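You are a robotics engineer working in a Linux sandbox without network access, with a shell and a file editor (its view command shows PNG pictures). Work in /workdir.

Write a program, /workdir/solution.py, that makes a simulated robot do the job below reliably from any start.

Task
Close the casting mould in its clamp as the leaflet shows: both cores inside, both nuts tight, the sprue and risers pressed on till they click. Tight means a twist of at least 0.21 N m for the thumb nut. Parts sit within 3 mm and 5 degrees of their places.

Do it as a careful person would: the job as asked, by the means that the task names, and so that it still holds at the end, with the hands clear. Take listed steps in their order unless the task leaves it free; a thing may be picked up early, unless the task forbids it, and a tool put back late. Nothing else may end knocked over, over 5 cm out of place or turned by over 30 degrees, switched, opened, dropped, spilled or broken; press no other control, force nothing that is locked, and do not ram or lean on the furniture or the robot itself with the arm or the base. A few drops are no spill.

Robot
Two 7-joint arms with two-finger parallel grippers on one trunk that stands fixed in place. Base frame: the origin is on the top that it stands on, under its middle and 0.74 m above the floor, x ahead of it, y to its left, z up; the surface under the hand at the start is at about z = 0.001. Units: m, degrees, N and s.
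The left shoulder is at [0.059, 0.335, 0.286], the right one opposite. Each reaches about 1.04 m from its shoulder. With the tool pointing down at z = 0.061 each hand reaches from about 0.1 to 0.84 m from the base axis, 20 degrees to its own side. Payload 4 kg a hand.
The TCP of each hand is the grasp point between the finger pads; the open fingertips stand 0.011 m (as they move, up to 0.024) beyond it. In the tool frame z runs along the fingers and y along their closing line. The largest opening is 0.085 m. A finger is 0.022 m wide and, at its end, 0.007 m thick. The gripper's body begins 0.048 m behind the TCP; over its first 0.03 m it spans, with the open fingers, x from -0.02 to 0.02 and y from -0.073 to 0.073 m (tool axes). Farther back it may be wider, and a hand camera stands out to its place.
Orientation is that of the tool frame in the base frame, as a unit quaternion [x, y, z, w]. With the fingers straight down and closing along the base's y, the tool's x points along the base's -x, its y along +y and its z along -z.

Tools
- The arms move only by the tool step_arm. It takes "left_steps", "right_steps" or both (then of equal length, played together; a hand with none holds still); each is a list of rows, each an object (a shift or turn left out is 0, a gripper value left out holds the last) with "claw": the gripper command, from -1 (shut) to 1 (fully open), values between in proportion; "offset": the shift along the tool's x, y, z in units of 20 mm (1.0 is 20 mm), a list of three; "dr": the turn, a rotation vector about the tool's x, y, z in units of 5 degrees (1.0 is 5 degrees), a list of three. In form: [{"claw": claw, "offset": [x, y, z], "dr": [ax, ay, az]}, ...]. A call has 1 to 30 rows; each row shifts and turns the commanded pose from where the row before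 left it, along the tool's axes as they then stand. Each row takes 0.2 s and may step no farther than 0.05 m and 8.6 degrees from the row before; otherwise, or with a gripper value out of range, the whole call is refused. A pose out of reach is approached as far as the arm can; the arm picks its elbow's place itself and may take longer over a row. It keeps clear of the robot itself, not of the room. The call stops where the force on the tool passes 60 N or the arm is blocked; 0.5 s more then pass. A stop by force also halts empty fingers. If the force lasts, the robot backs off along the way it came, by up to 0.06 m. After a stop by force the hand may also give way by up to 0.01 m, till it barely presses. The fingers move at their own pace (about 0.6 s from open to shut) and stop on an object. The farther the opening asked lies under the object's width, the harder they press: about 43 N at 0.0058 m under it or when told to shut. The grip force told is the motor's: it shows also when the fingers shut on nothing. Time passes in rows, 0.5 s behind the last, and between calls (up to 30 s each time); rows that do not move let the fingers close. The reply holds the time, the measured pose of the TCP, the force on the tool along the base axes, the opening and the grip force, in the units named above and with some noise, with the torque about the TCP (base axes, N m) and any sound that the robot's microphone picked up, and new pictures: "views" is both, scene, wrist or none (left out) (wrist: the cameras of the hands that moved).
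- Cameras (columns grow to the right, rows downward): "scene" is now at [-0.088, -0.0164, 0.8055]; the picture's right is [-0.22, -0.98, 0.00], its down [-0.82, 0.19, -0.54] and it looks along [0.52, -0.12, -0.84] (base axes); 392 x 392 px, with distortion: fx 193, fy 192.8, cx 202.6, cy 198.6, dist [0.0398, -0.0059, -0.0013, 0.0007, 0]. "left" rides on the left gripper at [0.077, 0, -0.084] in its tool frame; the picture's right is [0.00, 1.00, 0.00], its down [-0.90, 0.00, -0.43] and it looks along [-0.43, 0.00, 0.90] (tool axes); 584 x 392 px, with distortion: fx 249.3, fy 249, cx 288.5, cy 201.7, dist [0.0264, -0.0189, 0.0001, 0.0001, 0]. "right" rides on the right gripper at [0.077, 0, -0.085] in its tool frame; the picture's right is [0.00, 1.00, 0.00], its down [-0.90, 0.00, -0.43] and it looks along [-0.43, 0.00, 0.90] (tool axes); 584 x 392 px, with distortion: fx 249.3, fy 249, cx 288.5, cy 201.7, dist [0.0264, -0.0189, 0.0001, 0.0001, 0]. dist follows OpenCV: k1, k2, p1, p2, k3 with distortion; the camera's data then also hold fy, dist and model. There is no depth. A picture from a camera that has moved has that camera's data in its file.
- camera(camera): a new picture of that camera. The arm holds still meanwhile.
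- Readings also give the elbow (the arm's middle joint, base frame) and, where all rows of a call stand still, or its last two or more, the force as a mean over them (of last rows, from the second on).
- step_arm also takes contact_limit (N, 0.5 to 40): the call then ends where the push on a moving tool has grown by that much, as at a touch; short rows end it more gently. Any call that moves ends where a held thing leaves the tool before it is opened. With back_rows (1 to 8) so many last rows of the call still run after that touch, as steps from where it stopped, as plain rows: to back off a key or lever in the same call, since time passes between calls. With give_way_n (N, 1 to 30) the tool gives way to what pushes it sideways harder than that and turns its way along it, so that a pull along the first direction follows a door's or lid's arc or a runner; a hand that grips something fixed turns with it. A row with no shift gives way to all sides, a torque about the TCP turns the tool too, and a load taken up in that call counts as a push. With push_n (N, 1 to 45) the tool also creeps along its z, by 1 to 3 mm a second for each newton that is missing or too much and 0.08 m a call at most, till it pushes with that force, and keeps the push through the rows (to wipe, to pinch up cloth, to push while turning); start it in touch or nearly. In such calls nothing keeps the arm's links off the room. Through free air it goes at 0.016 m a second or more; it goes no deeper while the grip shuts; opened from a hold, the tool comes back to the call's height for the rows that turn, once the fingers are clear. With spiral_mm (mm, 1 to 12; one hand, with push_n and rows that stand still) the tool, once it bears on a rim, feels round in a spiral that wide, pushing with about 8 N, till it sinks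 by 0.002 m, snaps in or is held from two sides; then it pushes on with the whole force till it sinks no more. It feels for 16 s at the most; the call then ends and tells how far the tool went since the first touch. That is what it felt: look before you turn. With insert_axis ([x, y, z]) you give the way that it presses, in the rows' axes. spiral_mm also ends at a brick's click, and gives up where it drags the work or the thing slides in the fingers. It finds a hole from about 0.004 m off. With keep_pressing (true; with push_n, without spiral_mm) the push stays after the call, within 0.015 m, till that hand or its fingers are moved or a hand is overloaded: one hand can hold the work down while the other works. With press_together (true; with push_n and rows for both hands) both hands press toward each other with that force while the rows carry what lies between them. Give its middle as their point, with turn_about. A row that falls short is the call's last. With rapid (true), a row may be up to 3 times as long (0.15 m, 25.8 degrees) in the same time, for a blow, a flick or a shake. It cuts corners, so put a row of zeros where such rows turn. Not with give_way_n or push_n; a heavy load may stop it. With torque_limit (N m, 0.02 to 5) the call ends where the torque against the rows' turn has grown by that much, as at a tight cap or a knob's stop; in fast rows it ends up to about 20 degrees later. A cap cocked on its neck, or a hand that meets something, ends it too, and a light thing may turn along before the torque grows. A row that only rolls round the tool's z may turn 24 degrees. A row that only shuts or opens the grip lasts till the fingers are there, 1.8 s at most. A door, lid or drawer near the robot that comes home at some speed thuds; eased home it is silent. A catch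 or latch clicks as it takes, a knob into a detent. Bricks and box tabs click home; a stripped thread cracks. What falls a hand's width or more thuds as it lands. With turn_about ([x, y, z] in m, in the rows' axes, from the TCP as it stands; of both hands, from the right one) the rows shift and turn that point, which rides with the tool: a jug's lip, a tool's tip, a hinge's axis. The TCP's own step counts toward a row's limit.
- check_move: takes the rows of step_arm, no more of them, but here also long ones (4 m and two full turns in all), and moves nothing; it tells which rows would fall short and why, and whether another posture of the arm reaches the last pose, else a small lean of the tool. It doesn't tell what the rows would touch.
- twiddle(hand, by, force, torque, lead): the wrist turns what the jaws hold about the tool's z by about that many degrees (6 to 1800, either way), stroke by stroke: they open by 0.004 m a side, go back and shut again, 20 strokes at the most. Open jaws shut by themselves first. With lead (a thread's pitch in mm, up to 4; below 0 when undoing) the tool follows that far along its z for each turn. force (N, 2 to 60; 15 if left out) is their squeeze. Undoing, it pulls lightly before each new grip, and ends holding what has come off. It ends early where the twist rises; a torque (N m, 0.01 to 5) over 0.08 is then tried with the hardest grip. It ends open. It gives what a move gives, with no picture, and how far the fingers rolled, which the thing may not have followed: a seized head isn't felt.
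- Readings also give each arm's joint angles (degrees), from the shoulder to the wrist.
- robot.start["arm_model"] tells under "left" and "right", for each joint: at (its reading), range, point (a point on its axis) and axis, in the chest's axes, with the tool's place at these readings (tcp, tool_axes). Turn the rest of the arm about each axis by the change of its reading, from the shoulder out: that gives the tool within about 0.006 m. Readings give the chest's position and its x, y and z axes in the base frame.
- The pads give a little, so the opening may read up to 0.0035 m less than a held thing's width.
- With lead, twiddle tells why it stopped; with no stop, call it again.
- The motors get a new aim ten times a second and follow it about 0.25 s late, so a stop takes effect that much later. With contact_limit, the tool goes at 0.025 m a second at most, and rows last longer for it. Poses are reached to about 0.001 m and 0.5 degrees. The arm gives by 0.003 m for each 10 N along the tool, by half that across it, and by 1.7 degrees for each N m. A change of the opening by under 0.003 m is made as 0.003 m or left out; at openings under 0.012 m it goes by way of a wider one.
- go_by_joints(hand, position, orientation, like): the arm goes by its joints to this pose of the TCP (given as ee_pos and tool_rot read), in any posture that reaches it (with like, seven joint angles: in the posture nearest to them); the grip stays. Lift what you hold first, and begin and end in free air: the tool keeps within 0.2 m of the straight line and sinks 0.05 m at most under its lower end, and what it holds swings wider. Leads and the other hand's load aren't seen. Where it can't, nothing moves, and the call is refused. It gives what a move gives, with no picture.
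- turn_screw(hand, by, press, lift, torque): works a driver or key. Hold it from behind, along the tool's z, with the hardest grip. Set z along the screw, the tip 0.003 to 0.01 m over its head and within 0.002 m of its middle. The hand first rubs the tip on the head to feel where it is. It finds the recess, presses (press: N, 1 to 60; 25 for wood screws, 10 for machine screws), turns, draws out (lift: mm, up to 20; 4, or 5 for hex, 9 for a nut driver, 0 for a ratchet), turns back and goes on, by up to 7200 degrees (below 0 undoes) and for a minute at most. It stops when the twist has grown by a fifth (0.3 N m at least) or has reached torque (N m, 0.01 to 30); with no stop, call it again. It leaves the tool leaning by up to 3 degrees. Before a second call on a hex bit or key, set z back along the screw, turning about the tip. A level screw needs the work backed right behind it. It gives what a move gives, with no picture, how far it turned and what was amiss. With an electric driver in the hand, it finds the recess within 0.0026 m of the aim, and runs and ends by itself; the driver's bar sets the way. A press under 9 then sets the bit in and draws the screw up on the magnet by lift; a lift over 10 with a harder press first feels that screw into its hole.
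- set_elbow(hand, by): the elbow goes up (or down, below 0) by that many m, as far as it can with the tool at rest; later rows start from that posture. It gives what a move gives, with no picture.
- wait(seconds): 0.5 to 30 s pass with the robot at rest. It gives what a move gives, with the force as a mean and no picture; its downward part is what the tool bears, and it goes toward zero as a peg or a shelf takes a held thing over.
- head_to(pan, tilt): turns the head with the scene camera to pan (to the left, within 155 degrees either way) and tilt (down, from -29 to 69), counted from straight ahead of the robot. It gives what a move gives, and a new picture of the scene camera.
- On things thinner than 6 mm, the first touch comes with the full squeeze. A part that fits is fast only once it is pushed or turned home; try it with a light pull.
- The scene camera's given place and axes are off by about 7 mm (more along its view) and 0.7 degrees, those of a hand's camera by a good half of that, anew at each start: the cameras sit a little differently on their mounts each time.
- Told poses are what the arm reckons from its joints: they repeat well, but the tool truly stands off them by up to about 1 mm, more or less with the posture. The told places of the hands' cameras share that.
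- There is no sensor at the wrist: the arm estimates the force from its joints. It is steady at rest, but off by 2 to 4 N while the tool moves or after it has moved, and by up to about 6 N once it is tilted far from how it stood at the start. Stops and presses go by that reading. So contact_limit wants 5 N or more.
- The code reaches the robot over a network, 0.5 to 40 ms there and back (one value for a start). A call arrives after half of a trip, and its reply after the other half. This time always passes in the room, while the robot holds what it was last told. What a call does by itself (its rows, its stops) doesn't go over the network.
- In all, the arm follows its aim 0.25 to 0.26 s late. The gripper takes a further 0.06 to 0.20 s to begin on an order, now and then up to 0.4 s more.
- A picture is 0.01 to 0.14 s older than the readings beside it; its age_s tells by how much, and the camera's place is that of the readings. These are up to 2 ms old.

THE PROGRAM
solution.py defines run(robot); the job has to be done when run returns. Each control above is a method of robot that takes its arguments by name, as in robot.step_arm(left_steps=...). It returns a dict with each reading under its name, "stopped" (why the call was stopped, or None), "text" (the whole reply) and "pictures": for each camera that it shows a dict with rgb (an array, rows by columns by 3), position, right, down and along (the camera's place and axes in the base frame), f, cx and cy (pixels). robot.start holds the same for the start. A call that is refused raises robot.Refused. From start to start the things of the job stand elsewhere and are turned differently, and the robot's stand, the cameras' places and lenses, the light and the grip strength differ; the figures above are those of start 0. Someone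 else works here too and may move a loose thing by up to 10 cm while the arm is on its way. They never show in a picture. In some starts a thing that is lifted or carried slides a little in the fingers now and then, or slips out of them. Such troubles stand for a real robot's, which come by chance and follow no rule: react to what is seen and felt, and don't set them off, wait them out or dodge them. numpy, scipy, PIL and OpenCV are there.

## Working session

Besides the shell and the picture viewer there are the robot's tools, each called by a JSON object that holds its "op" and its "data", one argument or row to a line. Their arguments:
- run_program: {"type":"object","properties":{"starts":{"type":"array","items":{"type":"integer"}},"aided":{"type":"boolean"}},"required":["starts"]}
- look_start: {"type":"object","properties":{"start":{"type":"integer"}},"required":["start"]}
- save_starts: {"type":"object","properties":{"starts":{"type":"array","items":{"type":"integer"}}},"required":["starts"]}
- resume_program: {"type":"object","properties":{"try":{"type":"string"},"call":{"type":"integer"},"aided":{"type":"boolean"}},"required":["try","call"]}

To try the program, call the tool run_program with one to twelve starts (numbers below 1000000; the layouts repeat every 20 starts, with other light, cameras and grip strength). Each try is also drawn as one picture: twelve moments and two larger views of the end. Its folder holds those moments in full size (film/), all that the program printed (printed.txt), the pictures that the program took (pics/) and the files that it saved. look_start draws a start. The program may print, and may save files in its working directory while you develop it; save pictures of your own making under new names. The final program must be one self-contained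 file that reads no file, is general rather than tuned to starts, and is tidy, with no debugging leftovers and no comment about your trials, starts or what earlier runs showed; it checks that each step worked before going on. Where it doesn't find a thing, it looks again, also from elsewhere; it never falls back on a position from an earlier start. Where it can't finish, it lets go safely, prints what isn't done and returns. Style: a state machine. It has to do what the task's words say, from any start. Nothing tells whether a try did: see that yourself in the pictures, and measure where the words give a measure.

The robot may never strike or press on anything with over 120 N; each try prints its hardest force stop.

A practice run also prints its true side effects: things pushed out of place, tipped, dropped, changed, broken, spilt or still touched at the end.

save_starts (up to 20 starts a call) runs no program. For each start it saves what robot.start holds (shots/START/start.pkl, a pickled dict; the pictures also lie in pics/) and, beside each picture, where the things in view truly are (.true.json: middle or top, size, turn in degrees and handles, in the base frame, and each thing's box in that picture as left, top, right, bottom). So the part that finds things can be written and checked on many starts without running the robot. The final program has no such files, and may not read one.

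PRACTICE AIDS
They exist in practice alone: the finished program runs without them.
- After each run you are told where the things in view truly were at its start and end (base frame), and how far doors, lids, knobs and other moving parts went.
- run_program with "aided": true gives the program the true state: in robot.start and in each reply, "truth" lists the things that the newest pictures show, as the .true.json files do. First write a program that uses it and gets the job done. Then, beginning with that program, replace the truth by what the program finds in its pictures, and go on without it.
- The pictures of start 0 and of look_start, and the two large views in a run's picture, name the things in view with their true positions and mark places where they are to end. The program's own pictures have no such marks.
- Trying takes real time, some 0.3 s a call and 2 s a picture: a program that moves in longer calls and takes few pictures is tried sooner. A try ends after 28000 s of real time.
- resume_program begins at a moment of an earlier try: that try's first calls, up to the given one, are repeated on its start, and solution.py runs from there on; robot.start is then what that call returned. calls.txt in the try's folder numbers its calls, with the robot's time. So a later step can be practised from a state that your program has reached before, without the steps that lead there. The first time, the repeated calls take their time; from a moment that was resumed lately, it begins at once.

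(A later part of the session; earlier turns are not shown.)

```bash
cd /workdir; cat dev/s60_plan.py; cat dev/s20_parts.py
```

```text
# ---------------------------------------------------------------- planning

@dataclass
class Move:
    """One way to take a thing and put it somewhere."""
    grasp: np.ndarray       # the tool in the part's frame
    width: float            # of the part between the jaws
    cost: float = 0
    opening: float = 0      # of the jaws before they close
    arm: Arm = None
    goal: np.ndarray = None
    into_seat: bool = False


def asides(part):
    """How far a grasp may lie off the part's middle, each with its cost."""
    near, far = (16 * MM, 28 * MM) if part.period == 180 else (3 * MM, 6 * MM)
    return [(0, 0), (near, 20), (-near, 20), (far, 50), (-far, 50)]


def axial_grasps(part):
    """Grasps along an upright part's axis; they cost more when off centre or shallow."""
    top = UP * (part.tips + fingertip(part.width))
    return [Move(tool_pose(top + UP * higher, turn) @ frame([aside, 0, 0]), part.width, cost + 13 * higher / MM)
            for turn in np.arange(0, 360, part.period or 15) for aside, cost in asides(part)
            for higher in (0, 3.5 * MM)]


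def any_grasps(thing):
    """Grasps from above or aslant, across the thing, end to end or corner to corner, however it rests."""
    part, skin, grasps = thing.part, apply(thing.pose, thing.part.shape.skin), []
    waist, low, high = apply(thing.pose, UP * 0.63 * part.height), skin[:, 2].min(), skin[:, 2].max()
    turns = np.arange(0, 360, 15 if thing.lying else 90 if part.period >= 90 else 30)
    for turn, tilt, roll in product(turns, (0, 20, -20, 35, -35), (0, 15, -15)):
        lengthwise, skew = thing.lying and turn % 180 == 0, thing.lying and turn % 90 != 0
        if roll and (part.period or not lengthwise):
            continue
        sunk = np.sin(np.radians(np.abs([tilt, roll]))) @ [11 * MM, part.width / 2 + 8 * MM]
        ends = [(10 * MM, 80), (-10 * MM, 80)] if lengthwise else []
        for higher, (aside, cost) in product((0, 5 * MM, 10 * MM), asides(part) + ends):
            height = max(low + 1.8 * MM + sunk, high - 20 * MM) + higher
            tool = frame([*waist[:2], height], tool_yaw(thing.pose) + turn, tilt, roll) @ DOWN @ frame([aside, 0, 0])
            x, y, z = apply(inv(tool), skin).T
            within, deep = (np.abs(x) < 11 * MM) & (z < 2 * MM), z < -4 * MM
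            if not (within & deep).any() or np.ptp(y[within & deep]) < 0.8 * part.width or np.ptp(y[within]) > 0.081:
                continue
            width = np.ptp(y[within])
            if skew and (max(abs(x[y.argmax()]), abs(x[y.argmin()])) > 9 * MM
                         or abs(x[y.argmax()] - x[y.argmin()]) > 0.27 * width):
                continue
            tool = tool @ frame([0, y[within].min() + width / 2, -fingertip(width)])
            cost += 2 * abs(tilt) + 4 * abs(roll) + 4 * higher / MM + 25 * (width > part.width + 2 * MM) + 50 * skew
            grasps.append(Move(inv(thing.pose) @ tool, width, cost))
    return grasps


def spigot_grasps(thing):
    """Grasps of the bar by its middle spigot, for when there is no room beside it."""
    top = UP * (BAR.height + 1.5 * MM + fingertip(SPIGOT))
    return [Move(tool_pose(top, turn), SPIGOT, 150) for turn in (0, 180) if thing.part is BAR]


def leaning_grasp(thing, tilt):
    """A grasp, leaning toward the end that is to come up, for turning the thing by a right angle."""
    yaw = tool_yaw(thing.pose)
    ahead = frame(yaw=yaw)[:3, 0]
    reach = thing.corners @ ahead
    tips = thing.middle + ahead * (reach.min() + max(0.55 * np.ptp(reach), 11 * MM) - thing.middle @ ahead)
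    tips[2] = thing.corners[:, 2].min() + 2.2 * MM + 11 * MM * np.sin(np.radians(tilt))
    tool = tool_pose(tips, yaw, tilt) @ frame([0, 0, -fingertip(thing.part.width)])
    return Move(inv(thing.pose) @ tool, thing.part.width, 2 * abs(tilt - 45))


def cheapest(moves, surcharge, count):
    """So many of the moves, once a surcharge that is slow to work out has been added to their costs."""
    kept = []
    for move in sorted(moves, key=lambda move: move.cost):
        if move.cost == np.inf or len(kept) == count and move.cost > kept[-1].cost:
            break
        move.cost += surcharge(move)
        if move.cost < np.inf:
            kept = sorted(kept + [move], key=lambda move: move.cost)[:count]
    return kept


class Bench:
    """What is known of the table: the mat, the parts that are built up and the loose ones."""

    def __init__(self, arms, clamp, edges):
        self.arms = arms
        self.centre = Bench.square(clamp)
        self.near, self.far, self.right, self.left = self.edges = edges
        self.built = [Thing(CLAMP, clamp)]
        self.loose = []
        self.update()

    @staticmethod
    def square(clamp):
        """A frame at the clamp whose x points away from the robot."""
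        return frame(clamp[:3, 3], wrap(heading(clamp), 90))

    def update(self, but=None):
        """Map the room that the hands have, leaving out the thing that is to be taken."""
        leaflet = [block(self.far + 0.005 * k, self.far + 0.2, -1, 1, 0.01 * (k + 1)) for k in range(27)]
        other_kits = [block(self.near, self.far, self.left + GAP, 1, 0.08),
                      block(self.near, self.far, -1, self.right - GAP, 0.08)]
        column = Shape(1000).solid(circle(110), 0, 300, edges="")
        here = bodies(self.built + self.loose, but) + [(shape, self.centre) for shape in leaflet]
        beside = [(shape, self.centre) for shape in other_kits]
        robot = [(column, frame(foot * [1, 1, 0])) for foot in (0 * UP, *(arm.shoulder for arm in self.arms))]
        self.known, self.wary, self.passed_over = Terrain(here + robot), Terrain(here + beside + robot), Terrain(here + beside)

    def beyond_mat(self, points):
        """How far the points go over the mat's sides, toward the other kits."""
        y = apply(inv(self.centre), points)[..., 1]
        return np.maximum(y - self.left, self.right - y).clip(0)

    def places(self, points):
        """The points raised onto the flat parts that are built up there."""
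        flat = Shape()
        flat.hulls = [apply(thing.pose, hull) for thing in self.built for hull in thing.part.shape.hulls
                      if np.ptp(hull[:, 0]) > 0.05]
        return np.c_[points[:, :2], Terrain([(flat, np.eye(4))]).heights(points)]

    def zones(self, margin):
        """Places on the table, on the mould and among the other kits, to be searched apart."""
        places = self.places(self.area(margin, CELL))
        zone = (places[:, 2] > TABLE + MM) + 2 * (self.beyond_mat(places) > GAP)
        return [places[zone == each] for each in np.unique(zone)]

    def unlikely(self, thing):
        """How much less a sighting counts for lying off the mat, on the mould or within it."""
        skin = apply(thing.pose, thing.part.shape.skin)
        within = np.any([shape.holds(apply(inv(pose), skin)) for shape, pose in bodies(self.built)], axis=0)
        return 4 * self.beyond_mat(thing.middle) + 0.25 * thing.aloft + 2 * within.mean()

    def confirm(self, view, seen):
        """Sightings of the part that was seen there which one close view leaves in no doubt."""
        places, covers = self.places(grid(-0.03, 0.03, -0.03, 0.03, 2 * MM) + seen.middle), bodies(self.built)
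        found = [thing for part in ((NUT, SPRUE) if seen.part in (NUT, SPRUE) else (seen.part,))
                 for thing in search([view], part, places, covers)]
        same = refine([view], seen, (3, 0.7, 0.3, 8), covers, (8, 4, 2, 1.5))
        found = distinct(found + [replace(same, score=1.1 * same.score)])
        return [thing for thing in found if thing.part is seen.part and thing.score - self.unlikely(thing) > 0.5
                and self.beyond_mat(thing.middle) < GAP]

    def locate(self, views, part, place):
        """All sightings, in several views, of a stray part near the place; a tilted one counts for less."""
        covers = bodies(self.built + self.loose)
        found = search(views, part, self.places(grid(-REACH, REACH, -REACH, REACH, CELL) + [*place[:2], 0]), covers)
        found += [replace(thing, score=thing.score - 0.08) for thing in search_anyhow(views, part, place, covers)]
        return [replace(thing, score=thing.score - min(8 * self.beyond_mat(thing.middle), 0.3)) for thing in found]

    def area(self, margin, step):
        """Points on the mat and so far round it, but not on the leaflet."""
        points = grid(self.near - margin, min(self.far, self.far + margin), self.right - margin, self.left + margin, step)
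        return apply(self.centre, points * [1, 1, 0])

    def raised(self, pose, opening, load=None):
        """The pose, lifted as far as it takes to keep the hand and its load well clear."""
        points = np.vstack([fingers(opening).skin, HAND.skin] + ([] if load is None else [load]))
        return shifted(pose, UP * max(0, 0.012 - self.passed_over.headroom(apply(pose, points), 10)))

    def route(self, arm, start, goal, opening, load=None):
        """The lowest clear way from start to goal: up, across and down."""
        level = 0.0
        for pose in [start, *arm.line(start, goal, 0.012)]:
            height = self.raised(pose, opening, load)[2, 3]
            level = max(level, height if height > pose[2, 3] else 0)
        return [shifted(pose, UP * max(0, level - pose[2, 3])) for pose in (start, goal)] + [goal]

    def vantages(self, arm, thing, twist):
        """Poses for a close look at the thing: best where nothing hides it and near the twist."""
        def cost(pose):
            eye = (pose @ arm.mount)[:3, 3]
            hidden = [shape.hides(apply(inv(at), thing.corners), apply(inv(at), eye))
                      for shape, at in bodies(self.built + self.loose, thing)]
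            return (arm.strain(pose) + abs(wrap(arm.polar(pose)[2] - twist)) / 3
                    + 200 * np.any(hidden, axis=0).mean() + 500 * pose[2, 3])

        poses = [arm.above(thing.middle + UP * 0.07, each) @ frame([-0.045, 0, 0]) for each in range(45, 316, 30)]
        return sorted((self.raised(pose, WIDE) for pose in poses), key=cost)

    def tightness(self, tool, opening):
        if lean(tool) < 160:
            return self.wary.tightness(tool, opening)
        tips = apply(tool, np.vstack(fingers(opening).hulls[::2]))
        return self.known.tightness(tool, opening) + self.beyond_mat(tips).max() / MM

    def free_poses(self, thing, rest):
        """The thing resting that way on the roomiest spots of the mat, each with a cost for the way there."""
        spots = self.area(-0.03, 0.025)
        room = self.known.space(spots)
        spots = spots[room > min(0.03 + np.ptp(thing.part.shape.skin, axis=0).max() / 2, room.max() - 5 * MM)]
        turns = [frame(yaw=yaw) @ resting(thing.part, rest) for yaw in range(0, 360, 30)]
        return [(shifted(turn, spot), 100 * np.linalg.norm(spot - thing.middle)) for spot in spots for turn in turns]

    def handy_poses(self, thing, active):
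        """Free poses in which the thing, resting as it does, is easy to take up for its next move."""
        rest = frame(pitch=min(thing.part.pitches, key=lambda pitch: abs(pitch - lean(thing.pose))))
        poses = self.free_poses(thing, rest)
        if thing.upright:
            return poses
        grasp = leaning_grasp(Thing(thing.part, poses[0][0]), 45).grasp
        rated = [(pose, cost + min(3 * arm.strain(pose @ grasp) + 30 * (arm is not active) for arm in self.arms))
                 for pose, cost in poses]
        rated = [(pose, cost + self.wary.tightness(pose @ grasp, thing.part.width + 24 * MM))
                 for pose, cost in rated if cost < np.inf]
        return [(pose, cost) for pose, cost in rated if cost < np.inf]

    def best_moves(self, arm, thing, grasps, goals):
        """The few cheapest moves with room for the hand among the grasps and goals."""
        def at_thing(move):
            tight, move.opening = min((self.tightness(thing.pose @ move.grasp, opening) + extra, opening)
                                      for opening, extra in ((min(move.width + 14 * MM, WIDE), 0),
                                                             (min(move.width + 7 * MM, WIDE), 30)))
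            return tight

        def at_goal(move):
            return self.tightness(move.goal @ move.grasp, min(move.width + 9 * MM, WIDE))

        def effort(start, goal):
            return arm.strain(goal) + arm.detour(start, goal)

        picks = [replace(pick, arm=arm, cost=pick.cost + effort(arm.pose, thing.pose @ pick.grasp)) for pick in grasps]
        picks = cheapest(picks, at_thing, 4000 // max(len(goals), 1) + 1)
        moves = [replace(pick, goal=goal, cost=pick.cost + cost + effort(thing.pose @ pick.grasp, goal @ pick.grasp))
                 for pick in picks for goal, cost in goals]
        return cheapest(moves, at_goal, 5)

    def direct_moves(self, arm, thing, seat):
        """Moves that bring an upright thing into its seat, or turn another one by a right angle."""
        part = thing.part
        if thing.askew:
            return []
        if thing.upright:
            if thing.aloft:
                return []
            moves = self.best_moves(arm, thing, axial_grasps(part), [(seat @ turn, 0) for turn in part.symmetries])
            return [replace(move, into_seat=True) for move in moves]
        goals, moves = self.free_poses(thing, frame(pitch=0 if thing.lying else part.pitches[1])), []
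        for turn in [np.eye(4)] if thing.lying else part.symmetries:
            same = Thing(part, thing.pose @ turn)
            found = self.best_moves(arm, same, [leaning_grasp(same, tilt) for tilt in (45, 35, 55)], goals)
            moves += [replace(move, grasp=turn @ move.grasp, goal=move.goal @ inv(turn)) for move in found]
        return moves

    def plan(self, thing, seat, active):
        """Yield moves for the thing, best first; after the easy direct ones, also moves to a handier place."""
        def ranked(moves):
            return sorted(moves, key=lambda move: move.cost + 30 * (move.arm is not active))

        self.update(but=thing)
        moves = [] if seat is None else [move for arm in self.arms for move in self.direct_moves(arm, thing, seat)]
        yield from ranked(move for move in moves if move.cost <= 100)
        moves = [move for move in moves if move.cost > 100]
        for arm in self.arms:
            found = self.best_moves(arm, thing, any_grasps(thing) + spigot_grasps(thing), self.handy_poses(thing, arm))
            moves += [replace(move, cost=move.cost + 100) for move in found]
        yield from ranked(moves)

    def feasible(self, thing, move):
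        """Whether the arm can go through the whole move from where it is."""
        arm, pick, load = move.arm, thing.pose @ move.grasp, apply(inv(move.grasp), thing.part.shape.skin)
        return arm.can_move(self.route(arm, arm.pose, pick, move.opening)
                            + self.route(arm, pick, move.goal @ move.grasp, move.width, load))


# ---------------------------------------------------------------- the kit (sizes in mm)

TABLE = 0.002
WIDE = 0.085  # the largest opening of the jaws
SPIGOT = 0.0088  # the width of the one in the middle of the bar
DOWN = frame(pitch=180)


@dataclass(eq=False)
class Part:
    name: str
    shape: Shape
    colour: str
    height: float
    width: float = 0.0   # between the jaws
    tips: float = 0.0    # height of the fingertips over the part's foot in a grip from above
    period: float = 180  # it looks the same after this turn about its z; 0 if it is round
    pitches: tuple = (0,)  # the ways it may rest: upright, on its side, upside down
    soft: bool = False
    holes: tuple = ()    # where it shows dark spots, in mm

    @property
    def girth(self):
        return max(self.width, 0.6 * self.height)

    @property
    def symmetries(self):
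        return [frame(yaw=yaw) for yaw in np.arange(0, 360, self.period or 15)]


def clamp_part():
    shape = Shape().solid(rectangle(164.3, 72.3), 0, 16, edges="top").rim(rectangle(81, 51), 16)
    for x in (1, -1):
        shape.solid(circle(7.7, 58 * x), 16, 81.3, edges="side top")
        for y in (1, -1):
            shape.rim(circle(8, 73 * x, 27 * y, sides=12), 16.5)
    return Part("clamp", shape, "white", 16 * MM, 72 * MM)


def lower_part():
    shape = Shape().solid(rectangle(80, 50), 0, 24).rim(rectangle(45.8, 33.8), 24)
    for x in (1, -1):
        for y in (1, -1):
            shape.rim(rectangle(10.2, 10.2, 31.5 * x, 15 * y), 24)
    return Part("lower mould half", shape, "pink", 24 * MM, 50 * MM, 9 * MM, 180, (0, 90, 180), soft=True)


def core_part():
    shape = Shape(1.2).solid(rectangle(11, 11), 0, 1, top=rectangle(13, 13), edges="")
    shape.solid(rectangle(13, 13), 1, 22)
    shape.solid(rectangle(13, 13), 22, 23, top=rectangle(11, 11), edges="")
    return Part("core", shape, "white", 23 * MM, 13 * MM, 13.5 * MM, 90, (0, 90))


def upper_part():
    shape = Shape().solid(rectangle(80, 50), 4.5, 28.5).rim(circle(6.6), 28.5)
    for x in (1, -1):
        shape.rim(circle(3.1, 27 * x, sides=8), 28.5).rim(rectangle(14, 14, 12 * x), 4.5, facing=-1)
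        for y in (1, -1):
            shape.solid(rectangle(9, 9, 31.5 * x, 15 * y), 0, 4.5, edges="")
    return Part("upper mould half", shape, "blue", 28.5 * MM, 50 * MM, 11 * MM, 180, (0, 90, 180), soft=True,
                holes=((0, 0, 28.5), (12, 0, 4.5), (-12, 0, 4.5)))


def bar_part():
    shape = Shape().solid(rectangle(144, 40), 0, 10).solid(circle(SPIGOT / MM), 10, 18)
    for x in (1, -1):
        shape.rim(circle(9.5, 58 * x), 10).solid(circle(5.9, 27 * x, sides=12), 10, 16.8)
    return Part("clamp bar", shape, "tan", 10 * MM, 40 * MM, 2.5 * MM, holes=((58, 0, 10), (-58, 0, 10), (0, 0, 18)))


def nut_part():
    knob = circle(29, sides=12) @ frame(yaw=15)[:2, :2]
    shape = Shape(1.5).solid(circle(16), 0, 5, edges="foot side").solid(knob, 5, 16)
    shape.rim(circle(8.1), 16).rim(circle(8.1), 0, facing=-1)
    return Part("thumb nut", shape, "brass", 16 * MM, 28 * MM, 7.5 * MM, 30, (0, 90, 180),
                holes=((0, 0, 16), (0, 0, 0)))


def sprue_part():
    shape = Shape(1.5).solid(circle(20), 0, 10, edges="foot side").solid(circle(29), 10, 40)
    return Part("sprue", shape.rim(circle(23), 40), "yellow", 40 * MM, 29 * MM, 18 * MM, 0, (0, 90, 180))


def riser_part():
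    shape = Shape(1.2).solid(circle(15.8), 0, 9).solid(circle(12.5), 9, 34, edges="side top")
    shape.rim(circle(6.2, sides=12), 34).rim(circle(6.2, sides=12), 0, facing=-1)
    return Part("riser", shape, "red", 34 * MM, 12.5 * MM, 18.5 * MM, 0, (0, 93.8, 180))


CLAMP, LOWER, CORE, UPPER = clamp_part(), lower_part(), core_part(), upper_part()
BAR, NUT, SPRUE, RISER = bar_part(), nut_part(), sprue_part(), riser_part()
PLATE = Shape().solid(rectangle(164.3, 72.3), 0, 16, edges="top")


def fingertip(opening):
    """How far the fingertips stand beyond the TCP."""
    return float(np.sqrt(0.05715 ** 2 - (opening / 2 - 0.0049) ** 2) - 0.0327)


@lru_cache(maxsize=None)
def finger_shape(opening_mm):
    """Both fingers with their links, in the tool frame."""
    shape = Shape(1.5)
    half, tip = opening_mm / 2, fingertip(opening_mm * MM) / MM
    for side in (1, -1):
        shape.solid(rectangle(22, 16, 0, side * (half + 8)), tip - 38, tip,
                    top=rectangle(22, 7.5, 0, side * (half + 3.75)), edges="")
        shape.solid(rectangle(40, 62, 0, side * 41), -70, tip - 36,
                    top=rectangle(38, 29, 0, side * (half + 15.5)), edges="")
    return shape


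def fingers(opening):
    return finger_shape(round(opening / MM))


def hand_shape():
    """The wrist, the gripper's body and the cameras, in the tool frame."""
    shape = Shape(4.0).solid(circle(98, sides=8), -350, -78, edges="")
    shape.solid(rectangle(68, 28, 68), -115, -79, edges="").solid(rectangle(30, 40, -44), -115, -78, edges="")
    return shape.solid(rectangle(52, 96, 60), -170, -133, edges="")


HAND = hand_shape()
```

```bash
cd /workdir; cat dev/s10_geom.py dev/s40_terrain.py dev/s50_arm.py; cat dev/x_debug.py
```

```text
from copy import copy
from dataclasses import dataclass, replace
from functools import lru_cache
from itertools import product

import cv2
import numpy as np
from scipy.spatial.transform import Rotation

MM = 0.001
UP = np.array([0.0, 0.0, 1.0])


# ---------------------------------------------------------------- geometry

def frame(position=(0, 0, 0), yaw=0.0, pitch=0.0, roll=0.0):
    """A rigid transform: a shift, then turns in degrees about z, y and x."""
    out = np.eye(4)
    out[:3, :3] = Rotation.from_euler("ZYX", [yaw, pitch, roll], degrees=True).as_matrix()
    out[:3, 3] = position
    return out


def nudge(x):
    """The transform for a shift (m) and a rotation vector (degrees)."""
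    out = np.eye(4)
    out[:3, :3] = cv2.Rodrigues(np.radians(np.asarray(x[3:6], float)))[0]
    out[:3, 3] = x[:3]
    return out


def inv(pose):
    out = np.eye(4)
    out[:3, :3] = pose[:3, :3].T
    out[:3, 3] = -pose[:3, :3].T @ pose[:3, 3]
    return out


def apply(pose, points):
    return np.asarray(points, float) @ pose[:3, :3].T + pose[:3, 3]


def shifted(pose, shift):
    """The pose moved along the base axes."""
    out = pose.copy()
    out[:3, 3] += shift
    return out


def unit(v):
    return v / np.maximum(np.linalg.norm(v, axis=-1, keepdims=True), 1e-12)


def turn_between(a, b):
    """Rotation vector in degrees, in a's axes, that turns pose a into pose b."""
    return Rotation.from_matrix(a[:3, :3].T @ b[:3, :3]).as_rotvec(degrees=True)


def heading(pose, axis=0):
    return float(np.degrees(np.arctan2(pose[1, axis], pose[0, axis])))


def lean(pose):
    """Angle in degrees between the pose's z and the vertical."""
    return float(np.degrees(np.arccos(np.clip(pose[2, 2], -1, 1))))


def wrap(angle, period=360.0):
    return (angle + period / 2) % period - period / 2


def rectangle(length, width, x=0.0, y=0.0):
    return np.array([[1, 1], [-1, 1], [-1, -1], [1, -1]]) * [length / 2, width / 2] + [x, y]


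def circle(diameter, x=0.0, y=0.0, sides=24):
    a = np.arange(sides) * 2 * np.pi / sides
    return np.c_[np.cos(a), np.sin(a)] * diameter / 2 + [x, y]


class Shape:
    """A part as convex solids and sampled edges. It is built in mm and kept in m."""

    def __init__(self, spacing=2.0):
        self.spacing = spacing
        self.samples = np.zeros((0, 13))  # point, tangent, both face normals, outline only
        self.solids = []
        self.hulls = []                   # the corners of each solid
        self.skin = np.zeros((0, 3))      # points all over the solids

    def _edge(self, a, b, normal_a, normal_b, outline_only=False):
        length = np.linalg.norm(b - a)
        margin = min(0.8 / length, 0.25) if length > 2 * self.spacing else 0.0
        count = max(1, int(length / self.spacing + 0.37))
        along = margin + (1 - 2 * margin) * (np.arange(count) + 0.5) / count
        rest = np.r_[unit(b - a), normal_a, normal_b, outline_only]
        rows = np.c_[(a + along[:, None] * (b - a)) * MM, np.tile(rest, (count, 1))]
        self.samples = np.vstack([self.samples, rows])

    def solid(self, outline, z0, z1, top=None, edges="foot side top"):
        """A prism over the outline, or a frustum if the top outline differs."""
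        low = np.c_[outline, np.full(len(outline), z0)]
        high = np.c_[outline if top is None else top, np.full(len(outline), z1)]
        normals = unit(np.cross(np.roll(low, -1, 0) - low, high - low))
        for i, normal in enumerate(normals):
            j = (i + 1) % len(low)
            if "foot" in edges:
                self._edge(low[i], low[j], normal, -UP)
            if "top" in edges:
                self._edge(high[i], high[j], normal, UP)
            if "side" in edges:
                self._edge(low[i], high[i], normal, normals[i - 1], len(low) > 4)
        offsets = np.r_[(normals * low).sum(1), z1, -z0] * MM
        self.solids.append((np.vstack([normals, UP, -UP]), offsets))
        self.hulls.append(np.vstack([low, high]) * MM)
        step = 2.5 * self.spacing
        for a, b in ((low, high), (low, low * 0 + low.mean(0)), (high, high * 0 + high.mean(0))):
            for ring in np.linspace(a, b, int(np.linalg.norm(b - a, axis=1).max() / step) + 2):
                count = int(np.linalg.norm(ring - np.roll(ring, 1, 0), axis=1).max() / step) + 1
                points = np.linspace(ring, np.roll(ring, 1, 0), count, endpoint=False)
                self.skin = np.vstack([self.skin, points.reshape(-1, 3) * MM])
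        return self

    def rim(self, outline, z, facing=1):
        """The edge of an opening or a mark in a level face."""
        points = np.c_[outline, np.full(len(outline), z)]
        for a, b in zip(points, np.roll(points, -1, 0)):
            self._edge(a, b, facing * UP, facing * UP)
        return self

    def narrowed(self, factor):
        """The shape as it looks when squeezed along its y."""
        shape = copy(self)
        shape.samples = self.samples * np.r_[1, factor, np.ones(11)]
        shape.solids = [(normals / [1, factor, 1], offsets) for normals, offsets in self.solids]
        return shape

    def holds(self, points):
        """Which points lie well within the shape."""
        return np.any([(points @ normals.T < offsets - MM).all(1) for normals, offsets in self.solids], axis=0)

    def hides(self, points, eye, margin=-0.2 * MM):
        """Which points the shape covers when seen from the eye (all in its own frame)."""
        hidden = np.zeros(len(points), bool)
        for normals, offsets in self.solids:
            start = points @ normals.T - offsets - margin
            end = eye @ normals.T - offsets - margin
            cross = start / np.where(np.abs(start - end) < 1e-12, 1e-12, start - end)
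            enter = np.where(start > end, cross, 0).max(1).clip(0)
            leave = np.where(start > end, 1, cross).min(1).clip(None, 1)
            hidden |= enter < leave
        return hidden

    def seen_from(self, eye):
        """Indices of the edge samples that show from the eye."""
        points = self.samples[:, :3]
        sight = unit(eye - points)
        front_a = (self.samples[:, 6:9] * sight).sum(1) > 0
        front_b = (self.samples[:, 9:12] * sight).sum(1) > 0
        shown = np.where(self.samples[:, 12] > 0, front_a != front_b, front_a | front_b)
        index = np.flatnonzero(shown)
        return index[~self.hides(points[index], eye)]


# ---------------------------------------------------------------- room to move

class Terrain:
    """How high things stand on the table, in cells of a millimetre."""

    ORIGIN, SIZE = np.array([-0.1, -0.7]), np.array([850, 1400])

    def __init__(self, shapes):
        self.maps = {0: np.full(self.SIZE, TABLE, np.float32)}
        hulls = [apply(pose, hull) for shape, pose in shapes for hull in shape.hulls]
        for hull in sorted(hulls, key=lambda points: points[:, 2].max()):
            corners = np.round((hull[:, :2] - self.ORIGIN) / MM)[:, ::-1].astype(np.int32)
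            cv2.fillConvexPoly(self.maps[0], cv2.convexHull(corners), float(hull[:, 2].max()))

    def cells(self, points):
        return tuple(np.round((points[:, :2] - self.ORIGIN) / MM).astype(int).clip(0, self.SIZE - 1).T)

    def heights(self, points, margin=0):
        """The height of all that lies within margin mm beside each point."""
        if margin not in self.maps:
            disc = cv2.getStructuringElement(cv2.MORPH_ELLIPSE, (2 * margin + 1,) * 2)
            self.maps[margin] = cv2.dilate(self.maps[0], disc)
        return self.maps[margin][self.cells(points)]

    def headroom(self, points, margin):
        return float((points[:, 2] - self.heights(points, margin)).min())

    def space(self, points):
        """How far each point is from anything that stands on the table."""
        bare = (self.maps[0] < TABLE + MM).astype(np.uint8)
        return cv2.distanceTransform(bare, cv2.DIST_L2, 5)[self.cells(points)] * MM

    def tightness(self, tool, opening):
        """A cost for the lack of room round the hand; infinite if it would touch."""
        hand, points = apply(tool, HAND.skin), apply(tool, fingers(opening).skin)
        if self.headroom(hand, 4) < 4 * MM or self.headroom(points, 1) < 0.4 * MM:
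            return np.inf
        return 60 * (self.headroom(hand, 8) < 8 * MM) + next(
            cost for margin, cost in ((8, 0), (4, 15), (2, 50), (1, 150)) if self.headroom(points, margin) >= 0.4 * MM)


def block(x0, x1, y0, y1, height):
    """A box on the table, in m."""
    outline = rectangle(x1 - x0, y1 - y0, (x0 + x1) / 2, (y0 + y1) / 2) / MM
    return Shape(1000).solid(outline, 0, height / MM, edges="")


# ---------------------------------------------------------------- arms

class Trouble(Exception):
    """A step did not go as planned."""


def tool_pose(position, yaw, tilt=0.0):
    """The tool pointing down, its camera toward the robot at yaw 0; tilt raises the camera's side."""
    return frame(position, yaw, tilt) @ DOWN


def tool_yaw(pose):
    return heading(pose, 1) - 90


class Arm:
    """One arm with its gripper and camera."""

    WRIST = np.array([0, 0, -0.31])

    def __init__(self, robot, readings, name):
        self.robot, self.readings, self.name = robot, readings, name
        self.side = 1 if name == "left" else -1
        self.shoulder = np.array(readings["chest position"]) + readings["arm_model"][name]["point"][1]
        self.rest = self.above(self.shoulder + [0.25, 0.22 * self.side, 0.08])
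        self.mount = None          # the camera's pose in the tool frame
        self.gains = np.ones(3)    # its white balance
        self.offset = np.zeros(3)  # makes this arm's readings agree with the other's
        self.clicked = False       # whether a click was heard since this was last cleared

    def read(self, what):
        return self.readings[f"{self.name}_{what}"]

    @property
    def pose(self):
        out = np.eye(4)
        out[:3, :3] = Rotation.from_quat(self.read("tool_rot")).as_matrix()
        out[:3, 3] = self.read("ee_pos") + self.offset
        return out

    def call(self, method, **arguments):
        reply = getattr(self.robot, method)(**arguments)
        self.readings.update(reply)
        self.clicked |= any(sound in str(reply.get("heard")) for sound in ("snap", "click"))
        return reply

    def look(self, mat=None):
        """Take a picture; given a place on the mat, set the white balance by it."""
        shot = self.call("camera", camera=self.name)["pictures"][self.name], self.pose, self.read("opening")
        if mat is not None:
            self.gains = white_balance(View(*shot, self.mount), mat)
        view = View(*shot, self.mount, self.gains)
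        self.mount = view.mount
        return view

    def polar(self, pose):
        """The wrist's level distance and bearing from the shoulder, and the twist.

        The twist is the tool's yaw counted from where its camera faces the shoulder,
        which the last joint cannot pass.
        """
        x, y, _ = apply(pose, self.WRIST) - self.shoulder
        bearing = np.degrees(np.arctan2(y, x))
        return np.array([np.hypot(x, y), bearing, (tool_yaw(pose) - bearing) % 360])

    def above(self, position, twist=180):
        """The tool pointing down at a position with the given twist."""
        return tool_pose(position, self.polar(tool_pose(position, 0))[1] + twist)

    def strain(self, pose):
        """How awkward a pose is for this arm; infinite if it is not to be tried."""
        radius, bearing, twist = self.polar(pose)
        span = np.linalg.norm(apply(pose, self.WRIST) - self.shoulder)
        freedom = 150 - 2 * (180 - lean(pose))
        if radius < 0.26 or span > 0.71 or abs(twist - 180) > freedom or abs(bearing) > 90:
            return np.inf
        crossing = max(0, -self.side * bearing - 55)
        return 20 * ((twist - 180) / freedom) ** 2 + 30 * ((radius - 0.46) / 0.22) ** 4 + 1.5 * crossing

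    def detour(self, start, goal):
        """A cost for how far the wrist has to turn."""
        return abs(self.polar(goal)[2] - self.polar(start)[2]) / 12

    def line(self, start, goal, step=0.035):
        """Poses from start to goal: the wrist swings round the shoulder and turns the way it can."""
        first, last = self.polar(start), self.polar(goal)
        a, b = frame(yaw=-first[1:].sum()) @ start, frame(yaw=-last[1:].sum()) @ goal
        tilt, change = turn_between(a, b), last - first
        length = np.linalg.norm(goal[:3, 3] - start[:3, 3]) * 1.15
        count = int(max(length / step, (abs(change[1:].sum()) + np.linalg.norm(tilt)) / 8, abs(change[1]) / 4)) + 1
        poses = []
        for share in np.arange(1, count + 1) / count:
            radius, bearing, twist = first + share * change
            pose = frame(yaw=bearing + twist) @ a @ nudge(np.r_[0, 0, 0, tilt * share])
            pose[:3, 3] = self.shoulder + apply(frame(yaw=bearing), [radius, 0, 0]) - pose[:3, :3] @ self.WRIST
            pose[2, 3] = start[2, 3] + share * (goal[2, 3] - start[2, 3])
            poses.append(pose)
        return poses

    def rows(self, poses):
        """The rows that lead from the first pose through the others."""
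        return [{"offset": (apply(inv(a), b[:3, 3]) / 0.02).tolist(), "dr": (turn_between(a, b) / 5).tolist()}
                for a, b in zip(poses, poses[1:])]

    def path(self, goals):
        """Poses from the present one through the goals, pausing at each so that no corner is cut."""
        poses = [self.pose]
        for goal in goals:
            if np.abs(goal - poses[-1]).max() > 1e-4:
                poses += self.line(poses[-1], goal) + [goal]
        return poses

    def can_move(self, goals):
        poses = self.path(goals)
        coarse = poses[:-1:max(3, len(poses) // 28 + 1)] + poses[-1:]
        reply = self.robot.check_move(**{f"{self.name}_steps": self.rows(coarse)})
        return "fall short" not in reply["text"]

    def play(self, rows, **options):
        for first in range(0, len(rows), 30):
            reply = self.call("step_arm", **{f"{self.name}_steps": rows[first:first + 30]}, **options)
            if reply["stopped"]:
                break
        return reply

    def move(self, goals, tolerance=0.006):
        reply = self.play(self.rows(self.path(goals)) or [{}])
        points = [[0, 0, 0], [0.1, 0, -0.06]]
        short = np.linalg.norm(apply(self.pose, points) - apply(goals[-1], points), axis=1).max()
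        if reply["stopped"] or short > tolerance:
            raise Trouble(f"the {self.name} arm fell short of its goal ({reply['stopped']})")

    def lift(self, height, step=0.015, **options):
        """Go straight up, or down if the height is below zero."""
        count = int(abs(height) / step) + 1
        row = {"offset": (self.pose[2, :3] * height / count / 0.02).tolist()}
        return self.play([row] * count + [{}], **options)

    def settle(self, goal, point=(0, 0, 0), tolerance=0.25 * MM, tries=4):
        """Bring a point of the tool to its goal; tiny steps only take effect as part of a hop."""
        for _ in range(tries):
            pose = self.pose
            error, turn = apply(goal, point) - apply(pose, point), turn_between(pose, goal)
            if np.linalg.norm(error[:2]) < tolerance and abs(error[2]) < 0.8 * MM and np.linalg.norm(turn) < 0.45:
                return
            aim = goal
            if np.linalg.norm(error) < 1.2 * MM and np.linalg.norm(turn) < 0.7:
                aim = pose @ nudge(0.7 * np.r_[apply(inv(pose), goal[:3, 3]), turn])
            hop = UP * 3 * MM
            poses = [pose, shifted(pose, hop), *self.line(shifted(pose, hop), shifted(aim, hop), 0.01)]
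            self.play(self.rows(poses + [shifted(aim, hop / 2), aim]))

    def grip(self, opening):
        """Drive the jaws to an opening; 0 shuts them with the full squeeze."""
        self.play([{"claw": float(np.clip(opening / 0.0425 - 1, -1, 1))}])

    def go_home(self):
        """Go to the resting place in the posture that all other moves begin from."""
        if self.pose[2, 3] < self.rest[2, 3] - 0.02:
            self.lift(self.rest[2, 3] - self.pose[2, 3], 0.035)
        self.call("go_by_joints", hand=self.name, position=self.rest[:3, 3].tolist(),
                  orientation=Rotation.from_matrix(self.rest[:3, :3]).as_quat().tolist(),
                  like=[41, 5, 0, 100, 0, 75, 0])


# ================================================================ DEV ONLY
import pickle, time, os, traceback
np.set_printoptions(precision=2, suppress=True, linewidth=200)
DBG = dict(n=0, job=None, state='', last=None)
import builtins
_LOG = None
_TN = {'lower mould half': 'lower mould half', 'core': 'window core', 'upper mould half': 'upper mould half', 'clamp bar': 'clamp bar', 'thumb nut': 'thumb nut', 'riser': 'vent riser', 'sprue': 'pouring sprue'}
def _log(*a):
    global _LOG
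    _LOG = _LOG or open('log.txt', 'w')
    builtins.print('%6.1f' % DBG['job'].arms[0].readings['t'], *a, file=_LOG, flush=True)
def print(*a):
    _log('!!', *a); a[0] in ('slide', 'heard') or builtins.print('%.0f' % DBG['job'].arms[0].readings['t'], *[str(x)[:75] for x in a])
def _pose(p):
    return '[%.1f %.1f %.1f] y%.1f l%.1f' % (*(p[:3, 3] * 1e3), wrap(tool_yaw(p)), lean(p))
def _true(view, part, pose):
    ts = [t for t in (getattr(view, 'truth', None) or []) if t['name'] == _TN.get(part.name)]
    if not ts: return ''
    m = Thing(part, pose).middle
    t = min(ts, key=lambda t: np.linalg.norm(np.array(t['centre']) - m))
    return 'TRUE-est %s tilt %s' % ((np.array(t['centre']) - m) * 1e3, t.get('tilt'))
def _mark(view, part, pose):
    if hasattr(view, 'file'):
        view.items.append((part.name, pose)); _save(view)
def _save(v):
    pickle.dump(dict(gains=v.gains, rgb=v.rgb, focal=v.focal, centre=v.centre, dist=v.dist, camera=v.camera, tool=v.tool, opening=v.opening, items=v.items, truth=v.truth, built=v.built), open(v.file, 'wb'))
_look = Arm.look
def look(self, *a, **k):
    v = _look(self, *a, **k); v.gains = self.gains; v.file = 'v%03d_%s_%s.pkl' % (DBG['n'], DBG['state'], self.name[0]); DBG['n'] += 1
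    v.items = []; v.built = [(t.part.name, t.pose) for t in DBG['job'].bench.built] if DBG['job'].bench else []; v.opening = self.read('opening'); v.truth = self.readings.get('truth'); _save(v); DBG['last'] = v; return v
Arm.look = look
_call = Arm.call
def call(self, method, **kw):
    r = _call(self, method, **kw)
    opts = {k: v for k, v in kw.items() if k in ('contact_limit', 'push_n', 'spiral_mm', 'torque_limit', 'give_way_n')}
    extra = [l[:200] for l in r['text'].split('\n') if not l.startswith(('left_', 'right_', 'chest', 'head', 't:', 'truth')) and 'joints allow' not in l] if method != 'camera' else []
    if opts or r['stopped'] or r.get('heard'):
        _log('     ', opts, _pose(self.pose), 'F', self.read('force'), 'T', self.read('ft_torque'), 'op', self.read('opening'), self.read('finger_force'), r.get('heard') or '', ' | '.join(e.split('; the commanded')[0] for e in extra))
        if r.get('heard') and 'snap' not in str(r['heard']): print('heard', r['heard'], DBG['state'])
    return r
Arm.call = call
_move = Arm.move
def move(self, goals, **k):
    start = self.pose
    try:
        _move(self, goals, **k)
        if np.linalg.norm(self.pose[:3, 3] - goals[-1][:3, 3]) > 0.006: _log('    short (tolerated)', _pose(goals[-1]), 'at', _pose(self.pose), self.read('joint angles'), [l for l in self.readings['text'].split('\n') if not l.startswith(('left_', 'right_', 'chest', 'head', 't:', 'truth'))])
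    except Trouble:
        _log('    SHORT', _pose(start), self.polar(start), '->', [_pose(g) for g in goals], self.polar(goals[-1]), 'at', _pose(self.pose), self.read('joint angles'), self.read('elbow'), [l for l in self.readings['text'].split('\n') if not l.startswith(('left_', 'right_', 'chest', 'head', 't:', 'truth'))]); raise
Arm.move = move
_can = Arm.can_move
def can(self, goals):
    ok = _can(self, goals)
    if not ok: _log('    cannot', self.name[0], _pose(goals[-1]))
    return ok
Arm.can_move = can
def _held(name, f):
    def g(view, part, held, *a, **k):
        outer = not DBG.get('inheld'); DBG['inheld'] = True
        h = f(view, part, held, *a, **k)
        if outer:
            DBG['inheld'] = False; _mark(view, part, view.tool @ h)
            _log('    ' + name, h[:3, 3] * 1e3, 'change', (h[:3, 3] - held[:3, 3]) * 1e3, turn_between(np.eye(4), h @ inv(held)), view.file[:4], _true(view, part, view.tool @ h))
            if name == 'slide' and np.linalg.norm(h[:3, 3] - held[:3, 3]) > 1.5 * MM: print('slide', part.name, np.round((h[:3, 3] - held[:3, 3]) * 1e3, 1), view.file[:4])
        return h
    return g
fit_held = _held('held', fit_held); follow_slide = _held('slide', follow_slide)
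_refine = refine
def refine(views, thing, spread, *a, **k):
    r = _refine(views, thing, spread, *a, **k)
    if not DBG.get('quiet'):
        _log('    fit%d %s %.2f/%.2f' % (len(views), thing.part.name[:5], r.score, r.support), _pose(r.pose), 'moved', (r.middle - thing.middle) * 1e3, views[-1].file[:4], _true(views[-1], thing.part, r.pose)); _mark(views[-1], thing.part, r.pose)
    return r
_search = search
def search(*a, **k):
    DBG['quiet'] = True; r = _search(*a, **k); DBG['quiet'] = False; return r
_fit_mount = fit_mount
def fit_mount(views, clamp):
    r = _fit_mount(views, clamp); _log('    mount', r[0][:3, 3] * 1e3, turn_between(views[0].mount, r[0]), _pose(r[1]), '%.2f' % r[2]); return r
def _dump(j):
    b = j.bench
    pickle.dump(dict(gains=[a.gains for a in j.arms], mounts=[a.mount for a in j.arms], offsets=[a.offset for a in j.arms], arm=j.arms.index(j.arm), edges=(b.near, b.far, b.right, b.left), built=[(t.part.name, t.pose) for t in b.built], tight=j.nuts_tight), open('state_%07.1f.pkl' % j.arms[0].readings['t'], 'wb'))
def _restore(j, f):
    d = pickle.load(open(f, 'rb')); P = {p.name: p for p in (CLAMP, LOWER, CORE, UPPER, BAR, NUT, SPRUE, RISER)}
    for a, m, o in zip(j.arms, d['mounts'], d['offsets']): a.mount, a.offset = m, o
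    for a, g in zip(j.arms, d.get('gains', ())): a.gains = g
    j.arm = j.arms[d['arm']]; j.bench = Bench(j.arms, d['built'][0][1], d['edges']); j.bench.built = [Thing(P[n], p) for n, p in d['built']]; j.bench.update(); j.nuts_tight = d['tight']; j.calibrated = True
def _wrap(name):
    f = getattr(Job, name)
    def g(self):
        DBG['state'] = name; t0 = time.process_time()
        if name == 'next_step': _dump(self)
        else: _log(name, self.arm.name[0], self.step.part.name if self.bench and len(self.bench.built) < len(STEPS) else '')
        r = f(self)
        if name == 'find_clamp': _log('    mat', np.array([self.bench.near, self.bench.far, self.bench.right, self.bench.left]) * 1e3)
        if name == 'survey':
            _log('    loose', ', '.join('%s %.2f (%.0f %.0f) l%.0f' % (t.part.name[:5], t.score, *t.middle[:2] * 1e3, lean(t.pose)) for t in self.bench.loose), 'cpu %.1f' % (time.process_time() - t0), DBG['last'].file[:4])
            for t in self.bench.loose: _mark(DBG['last'], t.part, t.pose)
        if name == 'inspect': _log('    ->', r.__name__, 'cpu %.1f' % (time.process_time() - t0))
        if name == 'examine':
            _mark(DBG['last'], self.target.part, self.target.pose)
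            _log('    target %s %.2f' % (self.target.part.name[:5], self.target.score), _pose(self.target.pose), 'cpu %.1f' % (time.process_time() - t0), DBG['last'].file[:4], _true(DBG['last'], self.target.part, self.target.pose))
        if name == 'choose':
            m = self.move
            _log('    plan', m.arm.name[0], 'cost %.0f op %.0f' % (m.cost, m.opening * 1e3), 'tw %.0f>%.0f' % (m.arm.polar(self.target.pose @ m.grasp)[2], m.arm.polar(m.goal @ m.grasp)[2]), 'tilt %.0f' % (180 - lean(self.target.pose @ m.grasp)), 'seat' if m.into_seat else _pose(m.goal), 'cpu %.1f' % (time.process_time() - t0))
        if name in ('insert',): _log('    over seat %.2f' % (self.height_over_seat() * 1e3))
        return r
    g.__name__ = name; setattr(Job, name, g)
for _n in 'prepare find_clamp calibrate inspect retire next_step survey examine choose approach grasp carry set_down align insert press release check run_down tighten recover finish give_up'.split():
    _wrap(_n)
INJECT = None
_carry = Job.carry
def carry(self):
    key = len(self.bench.built); arm = self.arm; rng = np.random.default_rng(int(arm.readings['t'] * 1000) + key)
    if INJECT and key in INJECT and key not in DBG.setdefault('dropped', set()) and (self.move.into_seat or rng.random() < .5):
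        DBG['dropped'].add(key); arm.lift(0.015)
        goal = shifted(self.move.goal @ inv(self.held), UP * (0.016 + self.step.entry * MM * self.move.into_seat))
        rows = arm.rows(arm.path(self.bench.route(arm, arm.pose, goal, arm.read('opening'), apply(self.held, self.target.part.shape.skin))))
        k = int(rng.integers(min(2, len(rows) - 1), min(len(rows), 26))); rows = rows[:k + 3]
        rows[k]['claw'] = (self.move.width + 7 * MM) / 0.0425 - 1; arm.play(rows)
        print('INJECT', self.target.part.name, np.round((arm.pose @ self.held)[:3, 3] * 1e3))
    return _carry(self) if self.gripping() else self.check_grip()
carry.__name__ = 'carry'; Job.carry = carry
RESUME = None
def run(robot):
    j = DBG['job'] = Job(robot)
    if RESUME:
        _restore(j, RESUME); j.prepare = j.next_step
    j.run()
```

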